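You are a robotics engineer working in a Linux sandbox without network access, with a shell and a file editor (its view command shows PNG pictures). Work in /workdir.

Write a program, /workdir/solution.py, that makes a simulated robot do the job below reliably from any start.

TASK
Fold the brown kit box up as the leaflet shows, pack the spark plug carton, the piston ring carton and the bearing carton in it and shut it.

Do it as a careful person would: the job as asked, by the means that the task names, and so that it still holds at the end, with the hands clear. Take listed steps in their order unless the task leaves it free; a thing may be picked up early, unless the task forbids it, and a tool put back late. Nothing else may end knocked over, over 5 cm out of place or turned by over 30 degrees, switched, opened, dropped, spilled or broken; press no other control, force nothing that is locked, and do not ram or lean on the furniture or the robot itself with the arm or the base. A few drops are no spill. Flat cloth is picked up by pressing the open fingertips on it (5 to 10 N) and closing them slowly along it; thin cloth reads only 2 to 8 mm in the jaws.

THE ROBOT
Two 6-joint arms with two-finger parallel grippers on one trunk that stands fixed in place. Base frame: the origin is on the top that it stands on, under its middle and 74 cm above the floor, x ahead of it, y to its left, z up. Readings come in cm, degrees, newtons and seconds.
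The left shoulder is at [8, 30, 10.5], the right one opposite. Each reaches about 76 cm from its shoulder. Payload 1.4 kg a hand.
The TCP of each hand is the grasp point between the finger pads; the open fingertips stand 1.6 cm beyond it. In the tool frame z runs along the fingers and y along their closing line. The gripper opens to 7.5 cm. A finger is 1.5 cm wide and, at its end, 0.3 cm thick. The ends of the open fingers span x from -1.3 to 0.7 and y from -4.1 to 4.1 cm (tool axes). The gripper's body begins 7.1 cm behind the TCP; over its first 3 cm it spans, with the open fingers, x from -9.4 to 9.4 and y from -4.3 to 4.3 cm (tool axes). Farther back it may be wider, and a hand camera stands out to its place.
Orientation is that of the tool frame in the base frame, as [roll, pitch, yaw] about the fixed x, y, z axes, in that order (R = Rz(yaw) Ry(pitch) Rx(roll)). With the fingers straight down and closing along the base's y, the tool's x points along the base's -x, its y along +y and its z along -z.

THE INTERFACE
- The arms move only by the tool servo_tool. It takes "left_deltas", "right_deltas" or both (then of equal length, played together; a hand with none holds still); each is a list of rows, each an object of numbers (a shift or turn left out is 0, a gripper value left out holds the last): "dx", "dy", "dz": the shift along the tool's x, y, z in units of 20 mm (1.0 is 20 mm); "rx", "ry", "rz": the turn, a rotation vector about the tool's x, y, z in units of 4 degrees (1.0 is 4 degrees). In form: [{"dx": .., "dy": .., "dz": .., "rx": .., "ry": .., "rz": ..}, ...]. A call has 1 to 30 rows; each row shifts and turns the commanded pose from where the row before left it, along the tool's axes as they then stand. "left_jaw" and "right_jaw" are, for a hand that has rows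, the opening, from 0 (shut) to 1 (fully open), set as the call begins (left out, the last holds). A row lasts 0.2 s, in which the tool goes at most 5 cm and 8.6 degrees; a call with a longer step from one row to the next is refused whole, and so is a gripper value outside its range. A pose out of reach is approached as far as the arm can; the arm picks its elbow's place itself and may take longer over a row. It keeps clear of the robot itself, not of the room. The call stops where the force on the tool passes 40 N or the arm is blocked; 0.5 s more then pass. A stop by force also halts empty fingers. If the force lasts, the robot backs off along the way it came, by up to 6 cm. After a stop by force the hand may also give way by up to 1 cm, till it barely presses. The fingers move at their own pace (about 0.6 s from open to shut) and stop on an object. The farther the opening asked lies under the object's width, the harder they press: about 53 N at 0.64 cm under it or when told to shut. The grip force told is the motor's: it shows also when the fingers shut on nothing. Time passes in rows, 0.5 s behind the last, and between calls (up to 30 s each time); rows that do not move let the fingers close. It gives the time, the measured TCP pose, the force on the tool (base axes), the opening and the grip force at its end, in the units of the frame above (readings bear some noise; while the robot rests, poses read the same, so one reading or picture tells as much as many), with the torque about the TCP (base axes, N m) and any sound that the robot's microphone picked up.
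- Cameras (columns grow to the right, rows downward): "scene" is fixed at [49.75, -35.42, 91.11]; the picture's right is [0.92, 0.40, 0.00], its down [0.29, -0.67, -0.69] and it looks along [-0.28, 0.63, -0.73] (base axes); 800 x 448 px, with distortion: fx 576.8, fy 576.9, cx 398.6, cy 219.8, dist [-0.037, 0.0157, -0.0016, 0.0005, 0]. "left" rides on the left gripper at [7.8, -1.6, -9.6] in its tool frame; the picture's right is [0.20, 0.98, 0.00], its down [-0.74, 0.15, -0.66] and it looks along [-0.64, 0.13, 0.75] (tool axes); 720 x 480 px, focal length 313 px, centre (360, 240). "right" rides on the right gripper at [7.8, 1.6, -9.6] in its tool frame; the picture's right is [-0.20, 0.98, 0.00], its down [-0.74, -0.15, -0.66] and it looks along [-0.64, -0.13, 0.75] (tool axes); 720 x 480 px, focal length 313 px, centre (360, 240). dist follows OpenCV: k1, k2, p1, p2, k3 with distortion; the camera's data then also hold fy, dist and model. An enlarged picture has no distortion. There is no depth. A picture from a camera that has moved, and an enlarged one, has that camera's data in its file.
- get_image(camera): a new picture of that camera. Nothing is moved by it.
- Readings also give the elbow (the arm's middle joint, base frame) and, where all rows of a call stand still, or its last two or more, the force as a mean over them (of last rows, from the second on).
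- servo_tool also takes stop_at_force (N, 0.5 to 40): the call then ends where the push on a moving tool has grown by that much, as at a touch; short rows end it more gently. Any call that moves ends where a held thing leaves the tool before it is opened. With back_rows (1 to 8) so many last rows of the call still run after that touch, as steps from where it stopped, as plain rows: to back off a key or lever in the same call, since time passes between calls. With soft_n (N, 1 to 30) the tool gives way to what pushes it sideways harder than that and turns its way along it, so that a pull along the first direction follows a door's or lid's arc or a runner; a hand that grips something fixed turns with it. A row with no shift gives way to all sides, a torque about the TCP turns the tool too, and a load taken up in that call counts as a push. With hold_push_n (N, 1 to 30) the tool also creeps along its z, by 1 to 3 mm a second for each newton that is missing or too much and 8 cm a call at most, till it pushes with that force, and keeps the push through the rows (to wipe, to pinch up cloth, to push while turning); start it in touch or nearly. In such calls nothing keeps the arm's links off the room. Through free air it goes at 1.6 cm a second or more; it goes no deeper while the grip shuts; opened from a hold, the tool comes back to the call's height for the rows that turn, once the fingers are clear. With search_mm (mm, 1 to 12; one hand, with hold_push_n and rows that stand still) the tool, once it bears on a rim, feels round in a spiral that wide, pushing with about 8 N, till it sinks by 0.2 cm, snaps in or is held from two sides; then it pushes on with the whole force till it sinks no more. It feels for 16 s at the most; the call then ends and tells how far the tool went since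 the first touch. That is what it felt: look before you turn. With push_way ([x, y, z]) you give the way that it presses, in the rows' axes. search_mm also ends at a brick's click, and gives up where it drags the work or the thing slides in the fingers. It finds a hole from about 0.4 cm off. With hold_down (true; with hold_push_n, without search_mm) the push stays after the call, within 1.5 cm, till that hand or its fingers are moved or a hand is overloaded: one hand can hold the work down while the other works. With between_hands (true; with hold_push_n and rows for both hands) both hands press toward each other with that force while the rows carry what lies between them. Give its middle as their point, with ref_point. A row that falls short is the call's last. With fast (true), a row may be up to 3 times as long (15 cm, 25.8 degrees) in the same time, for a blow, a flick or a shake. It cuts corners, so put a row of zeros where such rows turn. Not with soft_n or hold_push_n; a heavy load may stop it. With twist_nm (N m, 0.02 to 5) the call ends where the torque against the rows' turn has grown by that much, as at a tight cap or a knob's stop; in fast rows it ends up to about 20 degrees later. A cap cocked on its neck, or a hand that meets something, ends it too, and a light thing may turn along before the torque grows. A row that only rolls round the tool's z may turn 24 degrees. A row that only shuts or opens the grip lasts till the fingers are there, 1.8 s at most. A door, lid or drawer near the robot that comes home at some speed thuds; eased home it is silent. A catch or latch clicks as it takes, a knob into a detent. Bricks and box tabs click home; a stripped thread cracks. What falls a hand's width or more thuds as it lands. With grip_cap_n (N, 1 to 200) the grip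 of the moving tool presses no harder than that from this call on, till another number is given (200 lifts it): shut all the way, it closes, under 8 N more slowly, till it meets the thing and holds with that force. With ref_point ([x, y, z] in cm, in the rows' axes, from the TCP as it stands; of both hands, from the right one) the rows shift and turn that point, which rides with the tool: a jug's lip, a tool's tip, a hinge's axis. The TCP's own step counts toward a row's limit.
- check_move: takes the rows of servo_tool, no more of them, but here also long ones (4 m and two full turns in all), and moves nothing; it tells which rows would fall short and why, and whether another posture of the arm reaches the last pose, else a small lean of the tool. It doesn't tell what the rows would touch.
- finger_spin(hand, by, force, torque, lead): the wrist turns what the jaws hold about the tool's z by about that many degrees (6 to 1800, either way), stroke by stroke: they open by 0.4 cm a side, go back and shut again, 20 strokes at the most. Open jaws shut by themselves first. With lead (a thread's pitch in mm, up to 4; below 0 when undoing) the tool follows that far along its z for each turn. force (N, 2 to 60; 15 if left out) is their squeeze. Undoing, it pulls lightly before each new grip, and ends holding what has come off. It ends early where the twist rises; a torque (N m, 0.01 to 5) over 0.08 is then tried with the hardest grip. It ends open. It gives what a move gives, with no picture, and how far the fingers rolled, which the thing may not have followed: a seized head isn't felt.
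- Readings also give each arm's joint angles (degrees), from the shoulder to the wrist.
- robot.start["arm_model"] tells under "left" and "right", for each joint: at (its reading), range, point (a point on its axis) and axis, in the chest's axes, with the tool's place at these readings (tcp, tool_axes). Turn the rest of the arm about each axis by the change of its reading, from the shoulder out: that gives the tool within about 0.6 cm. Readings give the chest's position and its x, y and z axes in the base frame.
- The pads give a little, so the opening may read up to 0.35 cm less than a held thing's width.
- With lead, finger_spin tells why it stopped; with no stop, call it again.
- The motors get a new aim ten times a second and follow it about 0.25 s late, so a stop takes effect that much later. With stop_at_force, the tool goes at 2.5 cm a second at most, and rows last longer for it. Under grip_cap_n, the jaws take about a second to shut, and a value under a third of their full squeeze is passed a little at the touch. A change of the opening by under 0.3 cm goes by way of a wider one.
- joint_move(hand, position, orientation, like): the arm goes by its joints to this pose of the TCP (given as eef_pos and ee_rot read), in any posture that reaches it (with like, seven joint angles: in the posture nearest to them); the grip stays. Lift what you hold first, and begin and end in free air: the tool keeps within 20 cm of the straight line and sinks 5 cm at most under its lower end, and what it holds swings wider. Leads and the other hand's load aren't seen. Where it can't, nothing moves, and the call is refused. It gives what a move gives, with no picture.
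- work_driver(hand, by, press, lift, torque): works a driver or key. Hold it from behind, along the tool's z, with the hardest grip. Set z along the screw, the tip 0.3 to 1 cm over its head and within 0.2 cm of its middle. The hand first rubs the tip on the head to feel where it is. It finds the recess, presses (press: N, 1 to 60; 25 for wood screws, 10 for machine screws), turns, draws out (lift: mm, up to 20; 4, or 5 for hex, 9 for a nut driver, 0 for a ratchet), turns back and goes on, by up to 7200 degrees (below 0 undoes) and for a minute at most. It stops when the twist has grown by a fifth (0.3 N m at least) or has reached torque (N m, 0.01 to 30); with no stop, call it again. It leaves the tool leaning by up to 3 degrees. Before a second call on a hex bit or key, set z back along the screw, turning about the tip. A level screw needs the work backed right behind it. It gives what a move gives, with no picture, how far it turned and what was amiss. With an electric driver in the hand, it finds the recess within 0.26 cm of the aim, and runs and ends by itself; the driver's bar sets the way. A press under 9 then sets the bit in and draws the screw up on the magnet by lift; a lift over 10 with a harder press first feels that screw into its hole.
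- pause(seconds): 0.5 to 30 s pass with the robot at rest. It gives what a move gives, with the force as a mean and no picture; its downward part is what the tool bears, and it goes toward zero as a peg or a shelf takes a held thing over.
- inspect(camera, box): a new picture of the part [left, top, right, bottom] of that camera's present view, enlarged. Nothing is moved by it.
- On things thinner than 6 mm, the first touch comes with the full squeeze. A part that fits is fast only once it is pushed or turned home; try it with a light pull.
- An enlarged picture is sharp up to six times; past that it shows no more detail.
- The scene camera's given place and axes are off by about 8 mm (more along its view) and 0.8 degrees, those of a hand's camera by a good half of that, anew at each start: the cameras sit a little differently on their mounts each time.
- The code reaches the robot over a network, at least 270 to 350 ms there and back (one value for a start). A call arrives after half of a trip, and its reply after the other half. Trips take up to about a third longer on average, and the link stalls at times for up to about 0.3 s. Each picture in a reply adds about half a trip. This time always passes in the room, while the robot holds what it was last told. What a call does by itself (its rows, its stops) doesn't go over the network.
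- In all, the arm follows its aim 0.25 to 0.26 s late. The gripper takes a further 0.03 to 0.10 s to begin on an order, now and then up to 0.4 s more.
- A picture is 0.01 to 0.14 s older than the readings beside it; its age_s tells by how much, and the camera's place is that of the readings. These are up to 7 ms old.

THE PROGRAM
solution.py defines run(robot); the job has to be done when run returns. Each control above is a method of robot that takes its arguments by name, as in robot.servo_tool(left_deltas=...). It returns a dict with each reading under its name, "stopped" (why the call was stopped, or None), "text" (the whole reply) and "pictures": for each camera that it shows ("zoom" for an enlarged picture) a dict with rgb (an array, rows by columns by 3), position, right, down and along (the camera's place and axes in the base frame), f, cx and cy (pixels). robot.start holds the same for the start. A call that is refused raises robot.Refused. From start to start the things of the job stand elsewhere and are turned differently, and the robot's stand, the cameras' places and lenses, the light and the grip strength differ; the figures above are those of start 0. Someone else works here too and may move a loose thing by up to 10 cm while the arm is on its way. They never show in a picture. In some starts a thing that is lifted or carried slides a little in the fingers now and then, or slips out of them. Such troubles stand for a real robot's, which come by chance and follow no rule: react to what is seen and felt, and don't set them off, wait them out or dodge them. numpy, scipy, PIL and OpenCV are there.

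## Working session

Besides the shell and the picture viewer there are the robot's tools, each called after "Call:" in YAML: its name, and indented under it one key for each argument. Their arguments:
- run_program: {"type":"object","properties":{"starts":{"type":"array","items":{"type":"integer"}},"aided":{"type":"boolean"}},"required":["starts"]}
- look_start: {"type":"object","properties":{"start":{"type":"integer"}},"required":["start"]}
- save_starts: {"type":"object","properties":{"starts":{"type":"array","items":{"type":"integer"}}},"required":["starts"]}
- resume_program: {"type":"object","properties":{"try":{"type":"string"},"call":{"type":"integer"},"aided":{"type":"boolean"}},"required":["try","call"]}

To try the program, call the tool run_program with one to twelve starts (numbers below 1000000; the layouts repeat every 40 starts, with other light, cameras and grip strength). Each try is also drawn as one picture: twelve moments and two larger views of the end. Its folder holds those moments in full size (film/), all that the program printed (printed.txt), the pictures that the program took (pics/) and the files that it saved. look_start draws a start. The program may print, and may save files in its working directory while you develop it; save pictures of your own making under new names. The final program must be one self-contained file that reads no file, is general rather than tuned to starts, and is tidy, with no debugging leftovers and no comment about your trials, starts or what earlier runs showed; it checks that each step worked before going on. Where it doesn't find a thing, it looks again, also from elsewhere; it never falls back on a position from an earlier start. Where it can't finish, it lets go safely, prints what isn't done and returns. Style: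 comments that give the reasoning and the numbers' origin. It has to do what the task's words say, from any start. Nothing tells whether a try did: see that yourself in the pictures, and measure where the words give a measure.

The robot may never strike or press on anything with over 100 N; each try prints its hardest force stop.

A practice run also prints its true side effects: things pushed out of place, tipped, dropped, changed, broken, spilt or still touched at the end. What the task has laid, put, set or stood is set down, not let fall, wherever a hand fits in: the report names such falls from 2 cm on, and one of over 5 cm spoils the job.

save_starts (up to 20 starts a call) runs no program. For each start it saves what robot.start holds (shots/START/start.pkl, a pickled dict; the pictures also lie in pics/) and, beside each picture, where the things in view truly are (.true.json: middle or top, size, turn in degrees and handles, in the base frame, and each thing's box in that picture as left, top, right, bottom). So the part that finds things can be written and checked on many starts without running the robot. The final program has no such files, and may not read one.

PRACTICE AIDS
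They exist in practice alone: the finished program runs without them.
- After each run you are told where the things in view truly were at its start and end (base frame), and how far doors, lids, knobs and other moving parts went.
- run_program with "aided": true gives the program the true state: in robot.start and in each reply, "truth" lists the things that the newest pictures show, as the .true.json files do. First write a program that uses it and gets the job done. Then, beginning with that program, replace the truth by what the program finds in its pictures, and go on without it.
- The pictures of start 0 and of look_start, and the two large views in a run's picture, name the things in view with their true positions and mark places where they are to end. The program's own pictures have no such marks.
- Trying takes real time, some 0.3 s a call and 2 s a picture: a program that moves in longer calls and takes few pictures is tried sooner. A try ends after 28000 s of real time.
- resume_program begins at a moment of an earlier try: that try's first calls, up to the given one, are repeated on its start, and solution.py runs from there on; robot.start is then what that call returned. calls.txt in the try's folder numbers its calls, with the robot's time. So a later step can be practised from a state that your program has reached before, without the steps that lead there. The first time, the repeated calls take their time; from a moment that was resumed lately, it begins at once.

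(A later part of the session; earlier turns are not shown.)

```bash
cd /workdir && cat src/a_arm.py src/b_box.py
```

```text
"""Folds the brown kit box up, packs the three cartons and shuts the lid.

Lengths are in cm, angles in degrees, forces in N. A pose is a 4 x 4 matrix.
"""
import itertools
import re
from collections import namedtuple
from functools import cached_property, partial

import cv2
import numpy as np
from scipy import ndimage
from scipy.spatial.transform import Rotation

# ---------------------------------------------------------------- geometry

X, Y, Z = np.eye(3)


def vec(*values):
    return np.array(values, float)


def choices(*lists):
    return list(itertools.product(*lists))


def rot(axis, angle):
    return cv2.Rodrigues(np.radians(angle) * np.asarray(axis, float))[0]


def pose(axes=np.eye(3), place=(0, 0, 0)):
    T = np.eye(4)
    T[:3, :3], T[:3, 3] = axes, place
    return T


def planar(x, y, yaw):
    return pose(rot(Z, yaw), (x, y, 0))


def misplaced(error):
    """The pose for a shift and a rotation vector."""
    return pose(rot(error[3:], 1), error[:3])


def apply(T, points):
    return np.asarray(points, float) @ T[:3, :3].T + T[:3, 3]


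def wrap(angle, period=360):
    return (angle + period / 2) % period - period / 2


def turn_vector(A, B):
    """The turn from pose A to pose B, about A's axes."""
    return Rotation.from_matrix(A[:3, :3].T @ B[:3, :3]).as_rotvec(degrees=True)


def between(A, B, share):
    return pose(A[:3, :3] @ rot(turn_vector(A, B), share), A[:3, 3] + share * (B[:3, 3] - A[:3, 3]))


def sin(angle):
    return np.sin(np.radians(angle))


def cos(angle):
    return np.cos(np.radians(angle))


def atan2(y, x):
    return np.degrees(np.arctan2(y, x))


# ---------------------------------------------------------------- the arms

HANDS = ("left", "right")
SIDE = {"left": 1, "right": -1}
OTHER = {"left": "right", "right": "left"}
TIP = 1.6  # from the TCP to the fingertips
OPEN = 7.5
# The work keeps to this side of x = 44: farther out the bench ends, or the leaflet leans back.
FAR_LIMIT = 44

# Link lengths and joint ranges as robot.start["arm_model"] gives them. Both arms
# are written with the left arm's signs; the third of the seven readings never moves.
UPPER_ARM, FOREARM, FOREARM_KINK, WRIST, HAND_Z, HAND_X = 26.4, 25.23, 13.76, 7.4, 16.6, 4.4
JOINT_MIN = vec(-148, -88, 2, -88, 2, -118)
JOINT_MAX = vec(173, 118, 175, 88, 178, 118)
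# N m per radian: the ratio of the torque readings to the joints' distance from their aim.
STIFFNESS = vec(80, 80, 80, 10, 10, 10)
# How far friction keeps each joint behind its aim in free air.
FRICTION_LAG = vec(0.2, 0.6, 0.4, 0.4, 0.4, 0.25)


def arm_root(hand):
    return vec(6, 30 * SIDE[hand], 10.5)


def joints(T, hand):
    """Joint angles for a TCP pose, or for many. Out of reach, the elbow comes out straight."""
    T = np.asarray(T)
    wrist = T[..., :3, :] @ vec(-HAND_X, 0, -HAND_Z, 1) - arm_root(hand)
    heading = atan2(wrist[..., 1], wrist[..., 0])
    # The parts of the tool's three axes that point away from the root, across that and up.
    ahead, aside, up = np.moveaxis(T[..., :3, :3], (-2, -1), (0, 1))
    out, across = cos(heading) * ahead + sin(heading) * aside, cos(heading) * aside - sin(heading) * ahead
    pitch = atan2(out[2], -up[2])
    swing = atan2(across[2], np.hypot(out[2], up[2]))
    unrolled = -cos(pitch) * out - sin(pitch) * up
    roll = atan2(unrolled[1], unrolled[0])
    far, high = np.hypot(wrist[..., 0], wrist[..., 1]) - 2 - WRIST * sin(pitch), wrist[..., 2] + WRIST * cos(pitch)
    bend = (far ** 2 + high ** 2 - UPPER_ARM ** 2 - FOREARM ** 2) / (2 * UPPER_ARM * FOREARM)
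    bend = np.degrees(np.arccos(np.clip(bend, -1, 1)))
    shoulder = atan2(far, high) - atan2(FOREARM * sin(bend), UPPER_ARM + FOREARM * cos(bend))
    elbow, side = bend + FOREARM_KINK, SIDE[hand]
    return np.stack([-side * heading, shoulder, elbow, 180 - pitch - shoulder - elbow, 90 + side * swing, side * roll], -1)


def link_frames(q, hand):
    """Frames (n, 7, 3, 4) of the root and the six links; mirror images for the right arm."""
    q = np.atleast_2d(q)[:, :, None]
    out, across = cos(q[:, 0]) * X - sin(q[:, 0]) * Y, sin(q[:, 0]) * X + cos(q[:, 0]) * Y

    def tilted(angle):
        return sin(angle) * out + cos(angle) * Z

    upper, fore, last = np.cumsum(q[:, 1:4], 1).transpose(1, 0, 2)
    root = arm_root("left") + 0 * out
    shoulder = root + 2 * out
    elbow = shoulder + UPPER_ARM * tilted(upper)
    knuckle = elbow + FOREARM * tilted(fore - FOREARM_KINK)
    wrist = knuckle + WRIST * tilted(last)
    z = sin(q[:, 4]) * tilted(last) - cos(q[:, 4]) * across
    unrolled = tilted(last + 90)
    x = cos(q[:, 5]) * unrolled - sin(q[:, 5]) * np.cross(z, unrolled)
    links = [(X + 0 * out, Z + 0 * out, root), (out, Z + 0 * out, root),
             (tilted(upper + 90), tilted(upper), shoulder), (tilted(fore + 90), tilted(fore), elbow),
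             (unrolled, tilted(last), knuckle), (unrolled, z, wrist), (x, z, wrist + HAND_Z * z + HAND_X * x)]
    frames = np.stack([np.stack([a, np.cross(c, a), c, p], 2) for a, c, p in links], 1)
    frames[:, :, 1] *= SIDE[hand]
    return frames


def tool_pose(q, hand):
    frame = link_frames(q, hand)[0, 6]
    return pose(frame[:, :3] * (1, SIDE[hand], 1), frame[:, 3])


def sag(q):
    """How far the arm's weight bends the joints beyond their readings; fitted to pictures of the flat blank."""
    lever = sin(q[1:4].sum())
    return vec(0, 0.5 * sin(q[1]), 0.3 * lever, 0.8 * lever, 0.4 * cos(q[4]), 0)


def true_pose(q, errors, hand):
    """The TCP for read joint angles, given the errors of the six joints' zeros and of the root's place."""
    return misplaced(errors[6:12]) @ tool_pose(q + errors[:6] + sag(q), hand)


def reading_for(T, errors, hand):
    q = joints(np.linalg.inv(misplaced(errors[6:12])) @ T, hand) - errors[:6]
    return q - sag(q)


def give(q, hand, force, point):
    """How far the aim must lie beyond the postures q for the soft joints to push with force at a point of the tool."""
    point = np.c_[np.atleast_2d(point) * (1, SIDE[hand], 1), np.ones(len(q))]
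    places = [np.einsum("nij,nj->ni", link_frames(q + nudge, hand)[:, 6], point) for nudge in (0, *0.01 * np.eye(6))]
    torques = np.stack([((place - places[0]) / 100 / np.radians(0.01) * force).sum(1) for place in places[1:]], 1)
    return np.degrees(torques / STIFFNESS)


# Balls (link, x, y, z, radius) that wrap an arm, its hand and camera, and the pole between the arms.
BALLS = np.array(
    [(0, 0, 0, -7, 6), (1, 1, 0, -1, 5.5)]
    + [(2, 0, 0, z, 4) for z in (0, 5, 10, 15, 20)] + [(2, 0, y, 26.4, 4) for y in (-1.5, 1.5)]
    + [(3, -3, 0, 2, 4)] + [(3, -6, 0, z, 3.2) for z in (6, 10, 14, 18)]
    + [(3, -6, y, 24.5, 3.2) for y in (-1.3, 1.3)]
    + [(4, 0, 0, 2, 3.2), (4, -4, 0, 3.5, 3), (4, -7, 0, 7.4, 3.2), (4, -4, 0, 7.4, 3.2)]
    + [(5, 0, 0, 0, 3.3), (5, 0, 0, 3, 3.2), (6, -4.4, 0, -11, 3.4)]
    + [(6, x, y, -8.6, 2.3) for x in (-7.5, -4, -0.5) for y in (-2.3, 2.3)]
    + [(6, 8.5, -2, -11, 2.6), (6, 4, -1, -12, 1.5)]
    + [(6, -2.5, y, -5.5, 2.2) for y in (-4, 4)] + [(6, 0, 0, 0, 1)]
    + [(0, -6, -30, z - 10.5, 4.5 if z < 9 else 2.5) for z in range(0, 50, 4)], float)
BALL_LINK, BALL_RADIUS = BALLS[:, 0].astype(int), BALLS[:, 4]
BULKY = (BALL_LINK > 2) & ((BALL_LINK < 6) | (BALLS[:, 3] < -6))  # from the forearm to the fingers' roots
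OWN_PAIRS = np.nonzero((BALL_LINK[:, None] >= 5) & (BALL_LINK <= 2) | (BALL_LINK[:, None] >= 2) & (BALLS[:, 2] < -20))


def ball_centres(q, hand):
    return np.einsum("nkij,kj->nki", link_frames(q, hand)[:, BALL_LINK], np.c_[BALLS[:, 1:4], np.ones(len(BALLS))])


def own_room(q, hand):
    """For each posture the least room, in cm, to the joints' stops (4 degrees count 1), to full stretch,
    to the robot itself and to what stands round the work."""
    q = np.atleast_2d(q)
    bend = q[:, 2] - FOREARM_KINK
    slack = UPPER_ARM + FOREARM - np.hypot(UPPER_ARM + FOREARM * cos(bend), FOREARM * sin(bend))
    room = np.minimum(np.minimum(q - JOINT_MIN, JOINT_MAX - q).min(1) / 4, slack)
    fit = room > 0
    centres, (i, j) = ball_centres(q[fit], hand), OWN_PAIRS
    own = np.linalg.norm(centres[:, i] - centres[:, j], axis=2) - BALL_RADIUS[i] - BALL_RADIUS[j]
    beyond = FAR_LIMIT + 3.5 + 0.6 * centres[..., 2] - centres[..., 0] - BALL_RADIUS
    above = (centres[..., 2] - BALL_RADIUS + 1)[:, BULKY]
    room[fit] = np.minimum(room[fit], np.c_[own, beyond, above].min(1))
    return room


def arms_gap(q):
    """The gap between the two arms; q gives each one posture, or one for every moment."""
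    moving = BALL_LINK > 1
    left, right = (ball_centres(q[hand], hand)[:, moving] for hand in HANDS)
    radius = BALL_RADIUS[moving]
    return (np.linalg.norm(left[:, :, None] - right[:, None], axis=3) - radius[:, None] - radius).min((1, 2))


def finger_room(T, opening, points):
    """How far the nearest point lies outside the fingers: wedges, straight toward the camera and slanted away from it."""
    x, y, z = apply(np.linalg.inv(T), points).T
    back, outside = TIP - z, abs(y) - opening / 2
    return np.max([-back, x - 0.7, -0.7 * (x + 0.6 + 0.9 * back), -outside, outside - 0.3 - 0.25 * back], 0).min()


# ---------------------------------------------------------------- the things

# Measured on rectified pictures of the flat blank. Its frame stands under the middle of
# the floor, with y from the front wall to the lid. The creases lie in the card's mid-plane.
CARD = 0.3
HALF_WIDTH, HALF_DEPTH, WALL = 9.15, 6.9, 5.31


def both_halves(half):
    return half + [(-x, y) for x, y in reversed(half)]


def blank_panels():
    """name: (parent, middle of the crease, heading from the crease into the panel, outline)."""
    panels = {
        "floor": (None, (0, 0), 0, both_halves([(9.15, -6.9), (9.15, 6.9)])),
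        "front wall": ("floor", (0, -6.9), -90, both_halves([(9.25, -12.21), (9.25, -6.9)])),
        "wall top": ("front wall", (0, -12.21), -90, both_halves([(8.85, -12.88), (8.85, -12.21)])),
        "inner wall": ("wall top", (0, -12.88), -90, both_halves([(8.55, -17.95), (8.82, -12.88)])),
        "back wall": ("floor", (0, 6.9), 90, both_halves([(9.15, 6.9), (9.15, 12.22)])),
        "lid": ("back wall", (0, 12.22), 90, both_halves([(8.68, 12.22), (8.68, 25.02)])),
        "lid flap": ("lid", (0, 25.02), 90, both_halves([(8.2, 25.02), (7.05, 29.5)])),
    }
    wall = vec((9.15, -6.57), (14.46, -6.57), (14.46, 6.57), (9.15, 6.57))
    ear = vec((9.4, 6.57), (14.3, 6.57), (14.3, 10.55), (13.25, 12.55), (9.4, 12.55))
    wing = vec((8.7, 12.9), (10.3, 13.7), (11.7, 15.2), (13.2, 17.8), (13.2, 22.55), (8.7, 24.3))
    for side, s in (("left", -1), ("right", 1)):
        panels[f"{side} side"] = ("floor", (9.15 * s, 0), 90 - 90 * s, (wall * (s, 1))[::s])
        panels[f"{side} lid wing"] = ("lid", (8.68 * s, 20.2), 90 - 90 * s, (wing * (s, 1))[::s])
        for end, e in (("front", -1), ("back", 1)):
            panels[f"{side} {end} ear"] = (f"{side} side", (11.85 * s, 6.57 * e), 90 * e, (ear * (s, e))[::s * e])
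    return panels


PANELS = blank_panels()
FOLDS = list(PANELS)[1:]
# A crease's frame: x into the unfolded panel, y along the crease, z to the inside of the box.
CREASES = {name: pose(rot(Z, heading), (*middle, CARD / 2)) for name, (_, middle, heading, _) in PANELS.items()}
WIDTHS = {name: max((outline - vec(*middle)) @ vec(cos(heading), sin(heading)))
          for name, (_, middle, heading, outline) in PANELS.items()}


def within(outline, points, margin=0):
    along = np.roll(outline, -1, 0) - outline
    outward = along[:, ::-1] * (1, -1) / np.linalg.norm(along, axis=1)[:, None]
    return (points @ outward.T < (outline * outward).sum(1) + margin).all(-1)


def edge_samples():
    """Points every 5 mm round each panel: the panel's number, the point, the way out and the crease there, or 0."""
    samples = []
    for number, (*_, outline) in enumerate(PANELS.values()):
        for start, end in zip(outline, np.roll(outline, -1, 0)):
            length = np.linalg.norm(end - start)
            outward = (end - start)[::-1] * (1, -1) / length
            for point in np.linspace(start, end, int(2 * length) + 1)[1:-1]:
                on_tab = point[1] < -17.9 and 3.1 < abs(point[0]) < 7
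                crease = [max(number, other) for other, panel in enumerate(PANELS.values())
                          if within(panel[3], point + 0.05 * outward)]
                if not on_tab:
                    samples.append((number, (*point, CARD / 2, 1), (*outward, 0, 0), sum(crease)))
    return map(np.array, zip(*samples))


EDGE_PANEL, EDGE_POINT, EDGE_OUTWARD, EDGE_CREASE = edge_samples()


class Box:
    """Where the box stands (x, y, heading) and how far each crease is folded."""
    colour, level = "brown", CARD

    def __init__(self, place, angles=None):
        self.place = vec(*place)
        self.angles = {**dict.fromkeys(FOLDS, 0.0), **(angles or {})}
        self.frame = planar(*place)

    @cached_property
    def panels(self):
        """For each panel the pose that takes the points of the flat blank to where they are now."""
        panels = {"floor": self.frame}
        for name in FOLDS:
            fold = CREASES[name] @ pose(rot(-Y, self.angles[name])) @ np.linalg.inv(CREASES[name])
            panels[name] = panels[PANELS[name][0]] @ fold
        return panels

    def crease(self, name):
        return self.panels[PANELS[name][0]] @ CREASES[name]

    def at(self, place):
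        return Box(place, self.angles)

    def folded(self, angles):
        return Box(self.place, {**self.angles, **angles})

    def pieces(self, names=PANELS):
        return [apply(self.panels[name], np.insert(PANELS[name][3], 2, CARD / 2, 1)) for name in names]

    def edge_points(self, panel=EDGE_PANEL, points=EDGE_POINT):
        return np.einsum("nij,nj->ni", vec(*self.panels.values())[panel, :3], points)


class Block:
    """The tray or a carton; foot is the height that it lies at."""

    def __init__(self, colour, size, place=(26, 0, 0), foot=0.3):
        self.colour, self.size, self.place, self.foot = colour, vec(*size), vec(*place), foot
        self.frame, self.level = planar(*place), foot + size[2] / 2

    def at(self, place):
        return Block(self.colour, self.size, place, self.foot)

    def pieces(self, count=2):
        steps = np.linspace(-0.5, 0.5, count)
        return [apply(self.frame, choices(steps, steps, (0, 1)) * self.size + self.foot * Z)]

    def distance(self, points):
        return (abs(apply(np.linalg.inv(self.frame), points)) - self.size / 2)[..., :2].max(-1)


TRAY = Block("black", (13, 25, 1), foot=0)
CARTONS = {"spark plug carton": Block("yellow", (8.6, 2.2, 2.2)),
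           "piston ring carton": Block("blue", (5.6, 5.6, 1.7)),
           "bearing carton": Block("green", (4.4, 3.4, 2))}
```

```bash
cd /workdir && cat src/c_rig.py
```

```text
# ---------------------------------------------------------------- moving


class Trouble(Exception):
    """A move that did not go as planned; the step may be tried again."""


def wrist_terms(T, hand):
    """Bearing, distance and height of the fingertips from the arm's root; the wrist's pitch, swing and roll."""
    q, tip = joints(T, hand), apply(T, TIP * Z) - arm_root(hand) * (1, 1, 0)
    return vec(-SIDE[hand] * atan2(tip[1], tip[0]), np.hypot(*tip[:2]), tip[2], 180 - q[1:4].sum(), q[4], q[5])


def from_wrist_terms(terms, hand):
    """The pose for wrist_terms. High up the wrist cannot point down, so the fingers tip outward as needed."""
    bearing, distance, height, pitch, swing, roll = terms
    for pitch in pitch + np.arange(0, 90, 2):
        frames = link_frames(vec(0, 0, 90, 90 - pitch, swing, roll), "left")[0]
        aside = (frames[6] @ vec(0, 0, TIP, 1) - frames[5, :, 3])[1]
        heading = bearing + np.degrees(np.arcsin(np.clip(aside / distance, -1, 1)))
        axes = tool_pose(vec(heading, 0, 90, 90 - pitch, swing, roll), hand)[:3, :3]
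        tip = arm_root(hand) * (1, 1, 0) + vec(distance * cos(bearing), -SIDE[hand] * distance * sin(bearing), height)
        T = pose(axes, tip - TIP * axes[:, 2])
        if joints(T, hand)[3] < JOINT_MAX[3] - 6:
            break
    return T


def parked(hand):
    return from_wrist_terms(vec(-10, 28, 15, 10, 90, 0), hand)


class Arms:
    """Moves the hands through true poses: it allows for the arms' errors and the joints' friction."""

    def __init__(self, robot):
        self.robot, self.reply = robot, robot.start
        self.errors = {hand: np.zeros(12) for hand in HANDS}
        self.aim = {hand: self.read_joints(hand) for hand in HANDS}
        self.sent = {hand: tool_pose(self.aim[hand], hand) for hand in HANDS}
        self.lead = {hand: np.zeros(6) for hand in HANDS}
        self.heard = ""
        self.safe_height = 9

    def read_joints(self, hand):
        axes = Rotation.from_euler("xyz", self.reply[hand + "_ee_rot"], degrees=True).as_matrix()
        return joints(pose(axes, self.reply[hand + "_eef_pos"]), hand)

    def posture(self, hand):
        return joints(self.pose(hand), hand)

    def pose(self, hand):
        return true_pose(self.read_joints(hand), self.errors[hand], hand)

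    def aimed(self, hand):
        return true_pose(self.aim[hand], self.errors[hand], hand)

    def opening(self, hand):
        return self.reply[hand + "_opening"]

    def force(self, hand):
        return vec(*self.reply.get(hand + "_mean force", self.reply[hand + "_contact_force"]))

    def move(self, ways, jaws=None, grip=None, step=3.0, turn=7.0, still=0):
        """Plays lists of poses for one hand or both; jaws gives openings in cm, set as the move begins."""
        jaws = jaws or {}
        ways = {hand: [self.aimed(hand), *ways.get(hand, [])] for hand in {**ways, **jaws}}
        legs = max(2, *map(len, ways.values()))
        ways = {hand: way + way[-1:] * (legs - len(way)) for hand, way in ways.items()}
        path = []
        for leg in range(legs - 1):
            ends = {hand: way[leg:leg + 2] for hand, way in ways.items()}
            rows = max(max(np.linalg.norm((B - A)[:3, 3]) / step, np.linalg.norm(turn_vector(A, B)) / turn)
                       for A, B in ends.values())
            for share in np.linspace(0, 1, int(rows) + 2)[1:]:
                path.append({hand: between(A, B, share) for hand, (A, B) in ends.items()})
        path += path[-1:] * still
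        orders = {hand + "_jaw": float(np.clip(width / OPEN, 0, 1)) for hand, width in jaws.items()}
        if grip:
            orders["grip_cap_n"] = grip
        while path:
            rows = {hand + "_deltas": [self.row(hand, poses[hand]) for poses in path[:30]] for hand in ways}
            self.reply = self.robot.servo_tool(**rows, **orders)
            self.heard += self.reply["text"]
            stopped = self.reply["stopped"] or "out of reach" in self.reply["text"] and "a pose was out of reach"
            path = path[self.carry_on(stopped, ways) if stopped else 30:]

    def carry_on(self, stopped, moving):
        """Any stop lets both hands go slack where they are. Card that folds in the jaws can pass for a thing
        that left them; then the resting hand takes up its load again and the move goes on. Gives the rows done."""
        resting = {hand: [self.aimed(hand)] for hand in HANDS if hand not in moving}
        for hand in HANDS:
            self.aim[hand], self.lead[hand] = self.read_joints(hand), np.zeros(6)
            self.sent[hand] = tool_pose(self.aim[hand], hand)
        if "left the tool" not in stopped:
            raise Trouble(stopped)
        if resting:
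            self.move(resting)
        row = re.search(r"row (\d+)", stopped)
        return int(row[1]) - 1 if row else 30

    def row(self, hand, T):
        """The next row toward T. Each joint's aim leads by its friction lag, the way it last went."""
        q = reading_for(T, self.errors[hand], hand)
        change = np.clip(2 * (q - self.aim[hand]), -FRICTION_LAG, FRICTION_LAG)
        self.lead[hand] = np.clip(self.lead[hand] + change, -FRICTION_LAG, FRICTION_LAG)
        self.aim[hand], last = q, self.sent[hand]
        goal = tool_pose(q + self.lead[hand], hand)
        shift, turn = last[:3, :3].T @ (goal - last)[:3, 3], turn_vector(last, goal)
        # A row may go 5 cm and 8.6 degrees; what is over is made up in the next.
        shift, turn = shift / max(1, np.linalg.norm(shift) / 4.9), turn / max(1, np.linalg.norm(turn) / 8.5)
        self.sent[hand] = last @ pose(rot(turn, 1), shift)
        return dict(zip(("dx", "dy", "dz", "rx", "ry", "rz"), map(float, (*shift / 2, *turn / 4))))

    def route(self, hand, goal):
        """A way to goal with the fingertips at a safe height, and its room to the robot and the other arm."""
        start, end = wrist_terms(self.aimed(hand), hand), wrist_terms(goal, hand)
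        other = self.posture(OTHER[hand])
        best = (-np.inf, None)
        for outward, aside in ((0, 0), (4, 0), (-4, 0), (0, 15), (8, 0), (5, 15), (-5, 15), (0, 30), (12, 0), (6, 30)):
            count = 2 + int(max(abs(end - start) * (1, 2, 0, 1, 1, 1)) + 4 * abs(outward) + 2 * aside) // 18
            way = []
            for share in np.linspace(0, 1, count):
                terms = start + share * (end - start) + sin(180 * share) * vec(-aside, outward, 0, 0, 0, 0)
                terms[2] = max(terms[2], self.safe_height)
                way.append(from_wrist_terms(terms, hand))
            q = np.array([joints(T, hand) for T in way])
            room = min(*own_room(q, hand), *arms_gap({hand: q, OTHER[hand]: other}))
            if room > best[0] + 0.2:
                best = (room, way)
            if room > 1.4:
                break
        return best[1] + [goal], best[0]

    def travel(self, hand, goal, jaw=None):
        self.move({hand: self.route(hand, goal)[0]}, {} if jaw is None else {hand: jaw}, step=4.5, turn=8)

    def park(self, hand):
        if abs(joints(parked(hand), hand) - self.posture(hand)).max() > 5:
            self.travel(hand, parked(hand))
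```

```bash
cd /workdir && cat src/d_sight.py
```

```text
# ---------------------------------------------------------------- pictures

# Corners of a finger and of the gripper's body in the tool frame, to blank them out of the hand's own pictures.
FINGER = vec(*[(x, y, TIP - back) for x, thick, back in (
    (0.7, 0.4, 0), (-0.7, 0.4, 0), (0.8, 2, 5.6), (-5.9, 1, 5.6), (0.8, 2, 8.7), (-8, 2, 8.7)) for y in (0, thick)])
PALM = vec(*choices((-9.4, 1), (-4.5, 4.5), (-6.8, -11)))


def drawn(pieces, shape):
    mask = np.zeros(shape, np.uint8)
    for corners in pieces:
        cv2.fillConvexPoly(mask, cv2.convexHull((16 * corners).astype(np.int32)), 1, shift=4)
    return mask


def sampled(image, pixels):
    return cv2.remap(image, pixels.astype(np.float32), None, cv2.INTER_LINEAR)


def ramp(values, middle, width):
    return np.clip((values - middle) / width, -1, 1)


def bench_colour(rgb):
    """Nearly all that is not bench is warmer than it, so the bench lies low in the order of warmth."""
    colours = rgb[::4, ::4].reshape(-1, 3) + 3.0
    colours = colours[(colours.max(1) < 235) & (colours.max(1) > 60)]
    colours /= colours.mean(1, keepdims=True)
    order = np.argsort(colours[:, 0] - colours[:, 2])
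    return np.median(colours[order[len(order) // 7:len(order) // 3]], 0)


def camera_pose(picture):
    axes = Rotation.from_matrix(np.c_[picture["right"], picture["down"], picture["along"]]).as_matrix()
    return pose(axes, picture["position"])


class Lens:
    """A hand's camera as it is said to sit on the tool."""

    def __init__(self, picture, tool):
        self.mount = np.linalg.inv(tool) @ camera_pose(picture)
        self.focal, self.centre = picture["f"], vec(picture["cx"], picture["cy"]) - 0.5
        self.shape = picture["rgb"].shape[:2]

    def pixels(self, points):
        return points[..., :2] / np.maximum(points[..., 2:], 0.5) * self.focal + self.centre

    def past_gripper(self, opening):
        finger = FINGER + opening / 2 * Y
        parts = [self.pixels(apply(np.linalg.inv(self.mount), part)) for part in (PALM, finger, finger * (1, -1, 1))]
        return cv2.erode(1 - drawn(parts, self.shape), np.ones((27, 27)))


class View:
    """One picture. Free is where the robot does not show in it."""

    def __init__(self, picture, lens, grey, arms, hand):
        self.rgb = cv2.GaussianBlur(picture["rgb"].astype(np.float32), (0, 0), 0.8)
        self.lens, self.grey, self.hand = lens, grey, hand
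        self.reading = joints(camera_pose(picture) @ np.linalg.inv(lens.mount), hand)
        self.camera, self.colours = arms.pose(hand) @ lens.mount, {}
        self.free = lens.past_gripper(arms.opening(hand))
        for arm in HANDS:
            centres = apply(np.linalg.inv(self.camera), ball_centres(arms.posture(arm), arm)[0])
            for centre, radius, link in zip(centres, BALL_RADIUS, BALL_LINK):
                if centre[2] > max(radius, np.hypot(*centre[:2]) / 2) and (arm != hand or link < 4):
                    size = 1.15 * radius * lens.focal * np.linalg.norm(centre) / centre[2] ** 2
                    cv2.circle(self.free, lens.pixels(centre).astype(int).tolist(), int(size), 0, -1)
        self.free = cv2.erode(self.free, np.ones((9, 9)), borderValue=0)

    def pixels(self, points):
        return self.lens.pixels((points - self.camera[:3, 3]) @ self.camera[:3, :3])

    def shows(self, colour):
        """For each pixel, from -1 (not this colour) to 1; 0 where it cannot tell. With the bench taken as grey,
        card has a warmth of 0.12 or more in any light until it is overexposed."""
        if colour not in self.colours:
            balanced = (self.rgb + 3) / self.grey
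            red, green, blue = np.moveaxis(balanced / balanced.sum(2, keepdims=True), 2, 0)
            signs = {"brown": np.maximum(ramp(red - blue, 0.06, 0.03), ramp(self.rgb[..., 0], 249, 15)),
                     "yellow": ramp(np.minimum(red, 2 * green - red) - blue, 0.085, 0.04),
                     "blue": ramp(np.minimum(blue - red, 2 * (blue - green)), 0.05, 0.03),
                     "green": ramp(green - np.maximum(red, blue), 0.035, 0.02)}
            if colour == "black":
                plain = np.float32(self.free * (np.max(list(signs.values()), 0) < 0))
                light = np.log(self.rgb.sum(2) + 10)
                around = cv2.blur(light * plain, (201, 201)) / (cv2.blur(plain, (201, 201)) + 1e-6)
                sign = np.where(plain, ramp(around - light, 0.08, 0.1), -0.3 * signs["brown"])
            else:
                sign = signs[colour]
            if colour != "brown":  # closes up the cartons' print
                sign = cv2.morphologyEx(sign, cv2.MORPH_CLOSE, np.ones((9, 9)))
            self.colours[colour] = np.float32(sign * self.free)
        return self.colours[colour]

    def edges_of(self, box):
        """The edge samples in sight, each on the face that is turned to the camera: their panels,
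        their places on the blank, their pixels and the way out of the panel in the picture."""
        to_panels = np.linalg.inv(vec(*box.panels.values()))
        eyes = to_panels[:, :3] @ self.camera[:, 3] - CARD / 2 * Z
        inner = eyes[EDGE_PANEL, 2] > 0
        points = EDGE_POINT - 0.12 * (inner & (EDGE_CREASE > 0))[:, None] * EDGE_OUTWARD
        points[:, 2] = CARD * inner
        places = box.edge_points(EDGE_PANEL, points)
        pixels = self.pixels(places)
        seen = (sampled(self.free, pixels[None])[0] > 0) & (vec(90, *box.angles.values())[EDGE_CREASE] > 45)
        for number, (to_panel, eye, panel) in enumerate(zip(to_panels, eyes, PANELS.values())):
            local = apply(to_panel, places[seen]) - CARD / 2 * Z
            share = local[:, 2] / (local[:, 2] - eye[2])
            crossing = (local + share[:, None] * (eye - local))[:, :2]
            seen[seen] = (EDGE_PANEL[seen] == number) | (abs(share - 0.5) > 0.5) | ~within(panel[3], crossing, 0.1)
        panel, points, pixels, outward = EDGE_PANEL[seen], points[seen], pixels[seen], EDGE_OUTWARD[seen] / 100
        along, out = (self.pixels(box.edge_points(panel, points + way)) - pixels
                      for way in (outward[:, (1, 0, 2, 3)] * (-1, 1, 0, 0), outward))
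        normals = along[:, ::-1] * (1, -1) / np.linalg.norm(along, axis=1)[:, None]
        return panel, points, pixels, normals * np.sign((normals * out).sum(1))[:, None]

    def nearest_edges(self, pixels, normals, reach):
        """How far along each normal the clearest edge near by lies, and how clear it is, from 0 to 1.
        Cut edges and slits are dark, so a step to the darker counts more."""
        steps = np.arange(-reach - 2, reach + 2.1, 0.5)
        profiles = sampled(self.rgb, np.clip(pixels[:, None] + normals[:, None] * steps[:, None],
                                             0, np.flip(self.free.shape) - 1))
        slopes = (profiles[:, 4:] - profiles[:, :-4]) / (profiles[..., 0].mean(1)[:, None, None] + 50)
        strength = np.linalg.norm(slopes, axis=2) * np.where(slopes[..., 0] < 0, 1, 0.5)
        peaks = (strength * (strength == ndimage.maximum_filter1d(strength, 5)))[:, 2:-2]
        best = np.argmax(peaks ** 0.5 * np.exp(-0.7 * (steps[4:-4] / reach) ** 2), 1)
        return steps[4:-4][best], ramp(peaks[np.arange(len(best)), best], 0.06, 0.03) / 2 + 0.5

    def likeness(self, box):
        """Square centimetres of card that the box would explain, and edge samples borne out, less those that are not."""
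        covered = drawn(map(self.pixels, box.pieces()), self.free.shape)
        scale = np.linalg.norm((self.camera - box.frame)[:3, 3]) / self.lens.focal
        area = cv2.mean(self.shows("brown"), covered)[0] * cv2.countNonZero(covered) * scale ** 2
        *_, pixels, normals = self.edges_of(box)
        if not len(pixels):
            return area
        offsets, clear = self.nearest_edges(pixels, normals, 3)
        return area + np.sum(clear / (1 + (offsets / 3) ** 2) - 0.4)


def locate(views, thing, spread, turns, cell):
    """Where, within spread of its place, the thing covers most of its colour and has least of it round about,
    and how well, up to 1. The pictures are laid flat on the bench for that, in square cells."""
    reach = int(np.linalg.norm(np.vstack(thing.pieces()) - thing.frame[:3, 3], axis=1).max() * 1.2 / cell) + 8
    count = int(spread / cell)
    steps = cell * np.arange(-count - reach, count + reach + 1)
    middle = vec(*thing.place[:2], thing.level)
    cells = middle + np.stack([*np.meshgrid(steps, steps), np.zeros((len(steps),) * 2)], 2)
    scores = np.zeros((len(turns), 2 * count + 1, 2 * count + 1), np.float32)
    for view in views:
        flat = sampled(view.shows(thing.colour), view.pixels(cells))
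        # In a wide search the line of sight is not known yet; then the thing is taken as seen from above.
        eye = view.camera[:3, 3] - middle if spread < 20 else 1000 * Z
        for score, turn in zip(scores, turns):
            rays = [piece - middle - eye for piece in thing.at(thing.place + turn * Z).pieces()]
            shape = drawn([(eye + ray * eye[2] / np.maximum(-ray[:, 2:], 1))[:, :2] / cell + reach for ray in rays],
                          (2 * reach + 1,) * 2)
            pattern = 2 * np.float32(shape) - cv2.dilate(shape, np.ones((5, 5)))
            score += cv2.matchTemplate(flat, pattern / abs(pattern).sum(), cv2.TM_CCORR)
    turn, y, x = np.unravel_index(np.argmax(scores), scores.shape)
    return thing.at(thing.place + ((x - count) * cell, (y - count) * cell, turns[turn])), scores.max()


def best_angles(view, box, names):
    """Tries each of these creases through its range, with a little favour for the angle that was expected."""
    expected = box.angles
    for name in names + names[:-1]:
        low = -45 if "ear" in name else -3
        box = max((box.folded({name: angle}) for angle in (box.angles[name], *range(low, 126, 3))),
                  key=lambda each: view.likeness(each) - min(abs(each.angles[name] - expected[name]) / 8, 4))
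    return box


# ---------------------------------------------------------------- keeping track

# What is estimated. For each arm the errors of its joints' zeros, of its root and of its camera's seat;
# the box's place and folds; and the play of the joints in the newest picture.
ARM = {"left": slice(0, 18), "right": slice(18, 36)}
PLACE, ANGLES, PLAY = slice(36, 39), slice(39, 53), slice(53, 59)
ARM_ERRORS = (1, 1, 1, 2.2, 2.2, 3) + (0.5,) * 3 + (0.6,) * 3 + (0.4,) * 3 + (0.3,) * 3
Fit = namedtuple("Fit", "state covariance box seen borne surprise")


def view_postures():
    """A spread of postures for looking; the wrist's pitch is drawn in place of its joint."""
    q = np.random.default_rng(0).uniform((-45, -20, 30, -15, 40, -100), (85, 70, 135, 55, 140, 100), (30000, 6))
    q[:, 3] = 180 - q[:, 1:4].sum(1)
    q = q[own_room(q, "left") > 2.5]
    return q, link_frames(q, "left")[:, 6, 2] @ vec(0, 0, TIP, 1)


class Eyes:
    """Finds things with the hands' cameras. Every picture of the box also tells of the arms' errors, which a
    Kalman filter gathers, so the hands get more exact as the work goes on."""

    def __init__(self, arms):
        self.arms = arms
        self.state, self.covariance = np.zeros(PLAY.stop), np.diag(vec(*2 * ARM_ERRORS, *23 * (1,)) ** 2)
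        self.postures, self.heights = view_postures()
        first = arms.robot.start["pictures"]
        self.lenses = {hand: Lens(first[hand], arms.sent[hand]) for hand in HANDS}
        self.first_pictures = {hand: [first[hand]["rgb"]] for hand in HANDS}
        self.greys = {}

    def aim_view(self, view, state):
        errors = state[ARM[view.hand]]
        view.camera = true_pose(view.reading + state[PLAY], errors, view.hand) @ view.lens.mount @ misplaced(errors[12:])

    def picture(self, hand):
        picture = self.arms.robot.get_image(camera=hand)["pictures"][hand]
        pictures = self.first_pictures[hand]
        if len(pictures) < 7 and self.arms.opening(hand) > OPEN - 0.1:
            pictures.append(picture["rgb"])
            self.greys[hand] = np.median([bench_colour(rgb) for rgb in pictures], 0)
            if len(pictures) == 7:
                self.seat_camera(hand)
        view = View(picture, self.lenses[hand], self.greys[hand], self.arms, hand)
        self.state[PLAY] = 0
        self.aim_view(view, self.state)
        return view

    def seat_camera(self, hand):
        """Learns how the camera sits from the fingertips: their outline is what all pictures have in common."""
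        slopes = [ndimage.gaussian_gradient_magnitude(np.log(rgb.mean(2) + 10), 0.8) for rgb in self.first_pictures[hand]]
        labels = ndimage.label(np.median(slopes, 0) > 0.035, np.ones((3, 3)))[0]
        outline = np.argwhere((labels > 0) & (np.bincount(labels.ravel())[labels] > 200))[:, ::-1]
        lens = self.lenses[hand]

        def tips(state):
            return lens.pixels(apply(np.linalg.inv(lens.mount @ misplaced(state[ARM[hand]][12:])),
                                     [(0.6, y, TIP) for y in (-3.85, 3.85)]))

        found = []
        for tip in tips(self.state):
            near = outline[abs(outline - tip).max(1) < 35]
            found.append(near[near[:, 1] < near[0, 1] + 3].mean(0) if len(near) else tip + 99)
        miss = (found - tips(self.state)).ravel()
        slope = np.array([(tips(self.state + nudge) - tips(self.state)).ravel() / 0.01 for nudge in 0.01 * np.eye(PLAY.stop)]).T
        weight = np.linalg.inv(slope @ self.covariance @ slope.T + 4 * np.eye(4))
        if miss @ weight @ miss < 25:
            gain = self.covariance @ slope.T @ weight
            self.believe(self.state + gain @ miss, self.covariance - gain @ slope @ self.covariance)

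    def believe(self, state, covariance):
        self.state, self.covariance = state, covariance
        self.arms.errors = {hand: state[ARM[hand]] for hand in HANDS}

    def forget(self, part, spread):
        """Takes a part of the state as known to within spread, whatever was seen before."""
        index = np.arange(PLAY.stop)[part]
        self.covariance[index] = self.covariance[:, index] = 0
        self.covariance[index, index] = np.square(spread)

    def best_view(self, hand, points, weights, used, variety):
        """The worth and the posture of the best view of weighted points: from above, near at hand,
        past the other arm, and unlike the postures used."""
        arms, lens, other = self.arms, self.lenses[hand], OTHER[hand]
        q = self.postures[self.heights > arms.safe_height + 1]
        if apply(arms.pose(hand), TIP * Z)[2] > arms.safe_height:
            q = np.vstack([q, arms.posture(hand)])
        cameras = link_frames(q, hand)[:, 6] * (1, SIDE[hand], 1, 1) @ lens.mount
        rays = points - cameras[:, None, :, 3]
        lengths = np.linalg.norm(rays, axis=2)
        pixels = np.clip(lens.pixels(rays @ cameras[:, :, :3]), 0, np.flip(lens.shape) - 1).astype(int)
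        free = cv2.erode(lens.past_gripper(arms.opening(hand)), np.ones((21, 21)), borderValue=0)
        seen = (free[pixels[..., 1], pixels[..., 0]] * np.clip(-3 * rays[..., 2] / lengths - 0.9, 0, 1)
                * np.minimum(1, 32 / lengths) * weights / np.sum(weights))
        cost = abs(q - arms.posture(hand)).max(1) / 700
        if used:
            cost -= variety * np.minimum(np.linalg.norm((q[:, None] - used) * (1, 1, 1, 1, 1, 0.6), axis=2).min(1) / 90, 1)
        best = np.argsort(cost - seen.sum(1))[:300]
        balls = ball_centres(arms.posture(other), other) - cameras[best, None, :, 3]
        along = np.clip(rays[best] @ balls.transpose(0, 2, 1) / lengths[best, :, None] ** 2, 0, 1)
        hidden = (np.linalg.norm(along[..., None] * rays[best, :, None] - balls[:, None], axis=3) < BALL_RADIUS + 1).any(2)
        worth = (seen[best] * ~hidden).sum(1) - cost[best] - 9 * (arms_gap({hand: q[best], other: arms.posture(other)}) < 5)
        return worth.max(), q[best[np.argmax(worth)]], hand

    def view_of(self, points, weights=None, hands=HANDS, used=None, variety=0.4):
        """Brings a camera to where it sees the points. A hand that is still low over the work either
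        takes the picture or gets out of it."""
        arms, used = self.arms, {} if used is None else used
        weights = np.ones(len(points)) if weights is None else weights
        low = [hand for hand in HANDS if apply(arms.pose(hand), TIP * Z)[2] < arms.safe_height + 0.6]

        def best(hands):
            return max((self.best_view(hand, points, weights, used.get(hand), variety) for hand in hands),
                       key=lambda view: view[0] + 0.1 * (view[2] in low))

        _, q, hand = best(hands)
        if OTHER[hand] in low or arms.route(hand, tool_pose(q, hand))[1] < 1:
            arms.park(OTHER[hand])
            q = best([hand])[1]
        if abs(q - arms.posture(hand)).max() > 0.1:
            arms.travel(hand, tool_pose(q, hand))
        used.setdefault(hand, []).append(q)
        return self.picture(hand)

    def survey(self):
        """Pictures of all that the arms can reach of the bench."""
        points, views = vec(*choices(range(12, 41, 4), range(-62, 63, 4), [0])), []
        weights = np.ones(len(points))
        for hand in 3 * HANDS:
            views.append(self.view_of(points, weights * (1 + (points[:, 1] * SIDE[hand] > 0)), [hand]))
            weights[sampled(views[-1].free, views[-1].pixels(points)[None])[0] > 0] /= 8
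        return views

    def fit(self, view, box, mean, reaches, skipped=()):
        """Draws the box's edges to those of the picture, searching less widely each round (Gauss-Newton)."""
        state, prior = self.state.copy(), np.linalg.inv(self.covariance)
        state[PLACE], state[ANGLES] = box.place, list(box.angles.values())
        mean = mean.copy()
        mean[ANGLES] = state[ANGLES]
        varied = np.r_[ARM[view.hand], PLACE.start:PLAY.stop]

        def box_for(state):
            self.aim_view(view, state)
            return Box(state[PLACE], dict(zip(FOLDS, state[ANGLES])))

        for reach in reaches:
            panel, points, pixels, normals = view.edges_of(box_for(state))
            if len(panel) < 40:
                return None
            offsets, clear = view.nearest_edges(pixels, normals, reach)
            slopes = np.zeros((len(panel), len(state)))
            for index in varied:
                nudged = box_for(state + 0.01 * (np.arange(len(state)) == index))
                slopes[:, index] = ((view.pixels(nudged.edge_points(panel, points)) - pixels) * normals).sum(1) / 0.01
            # Neighbouring samples err alike, so each counts as if it were 2.5 pixels off.
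            weights = clear / (1 + (3 * offsets / reach) ** 2) / max(2.5, reach / 2) ** 2
            weights[np.isin(panel, [FOLDS.index(name) + 1 for name in skipped])] = 0
            covariance = np.linalg.inv(prior + slopes.T * weights @ slopes)
            state += covariance @ (slopes.T @ (weights * offsets) + prior @ (mean - state))
        seen, borne = (np.bincount(panel, each, len(PANELS)) for each in (None, clear * (abs(offsets) < 2.1)))
        miss = (state - mean) * (np.arange(len(state)) < PLACE.stop)
        return Fit(state, covariance, box_for(state), seen, borne, miss @ prior @ miss)

    def match(self, view, guesses, names, spread):
        """The best fit that starts from one of the guesses; names are the creases that may have changed a lot."""
        self.forget(PLAY, 0.25)
        fits = []
        for guess in guesses:
            self.forget(ANGLES, [10 if name in names else 0.3 + min(abs(angle) / 15, 2) for name, angle in guess.angles.items()])
            self.aim_view(view, self.state)
            mean = self.state.copy()
            mean[PLACE] = guess.place
            box = locate([view], guess, spread, np.arange(-3 * spread, 3 * spread + 1, 3), 0.5)[0] if spread else guess
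            fit = self.fit(view, box, mean, (20, 14, 9, 6, 4), names)
            fit = fit and self.fit(view, best_angles(view, fit.box, names), mean, (6, 4, 3, 3))
            if fit:
                fits.append((view.likeness(fit.box), fit))
                if fit.borne.sum() > 0.75 * fit.seen.sum() and not doubtful(fit, names):
                    break
        return max(fits, key=lambda pair: pair[0])[1] if fits else None

    def find_box(self, guesses, names=(), hands=HANDS, count=1):
        """Looks, from count sides or more, till the box's place and the named creases are sure."""
        used, names, good = {}, list(names), 0
        self.forget(PLACE, (10, 10, 30))
        for attempt in range(count + 5):
            if attempt - good == 3:
                guesses = [self.search(guesses[0]), *guesses]
                names = names or [name for name in FOLDS if guesses[0].angles[name] > 8]
                self.forget(PLACE, (10, 10, 30))
            wanted = np.isin(EDGE_PANEL, [FOLDS.index(name) + 1 for name in names])[EDGE_CREASE == 0][::5]
            view = self.view_of(guesses[0].edge_points()[EDGE_CREASE == 0][::5], wanted + 0.7 * wanted.mean() + 0.01,
                                [hands[attempt % len(hands)]] if count > 1 else hands, used)
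            for spread in (0, 12):
                fit = self.match(view, guesses, names, spread)
                if fit and fit.borne.sum() > 0.62 * fit.seen.sum() and fit.surprise < 40:
                    self.believe(fit.state, fit.covariance)
                    names, good = doubtful(fit, names), good + 1
                    guesses = [fit.box.folded({name: guess.angles[name] for name in names}) for guess in guesses[:1 + 2 * bool(names)]]
                    if good >= count + 2 * bool(names):
                        return fit.box
                    break
            else:
                self.forget(PLACE, (10, 10, 30))
        raise Trouble("the box is not to be seen")

    def search(self, thing, views=None):
        """Roughly where a thing is on the bench."""
        size = np.ptp(np.vstack(thing.pieces()), axis=0).max()
        return locate(views or self.survey(), thing.at((26, 0, 0)), 66, np.arange(-180, 180, 10), 0.5 + size / 70)[0]

    def find_block(self, block, tumbled=False):
        """Looks where the tray or a carton was last, then from another side, then all over the bench."""
        used = {}
        for attempt in range(5):
            if attempt in (2, 4):
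                block = self.search(block)
            around = Block(block.colour, block.size + (7, 7, 0), block.place)
            view = self.view_of(around.pieces(4)[0], used=used)
            found, score = locate([view], block, 14, np.arange(-90, 90, 10), 0.4)
            sizes = [np.roll(block.size, shift) for shift in range(3 if tumbled else 1)]
            turns = np.arange(-90, 90, 2) if tumbled else np.arange(-12, 13, 1.5)
            found, score = max((locate([view], Block(block.colour, size, found.place, block.foot), 1.5, turns, 0.15)
                                for size in sizes), key=lambda pair: pair[1])
            if score > 0.6:
                return found
            if score > 0.3:
                block = found
        raise Trouble(f"the {block.colour} thing is not to be seen")


def doubtful(fit, names):
    """The creases whose angle the picture does not settle."""
    spreads = np.sqrt(np.diag(fit.covariance)[ANGLES])
    return [name for name, spread, seen, borne in zip(FOLDS, spreads, fit.seen[1:], fit.borne[1:])
            if name in names and (spread > 3 or borne < max(8, 0.55 * seen))]
```

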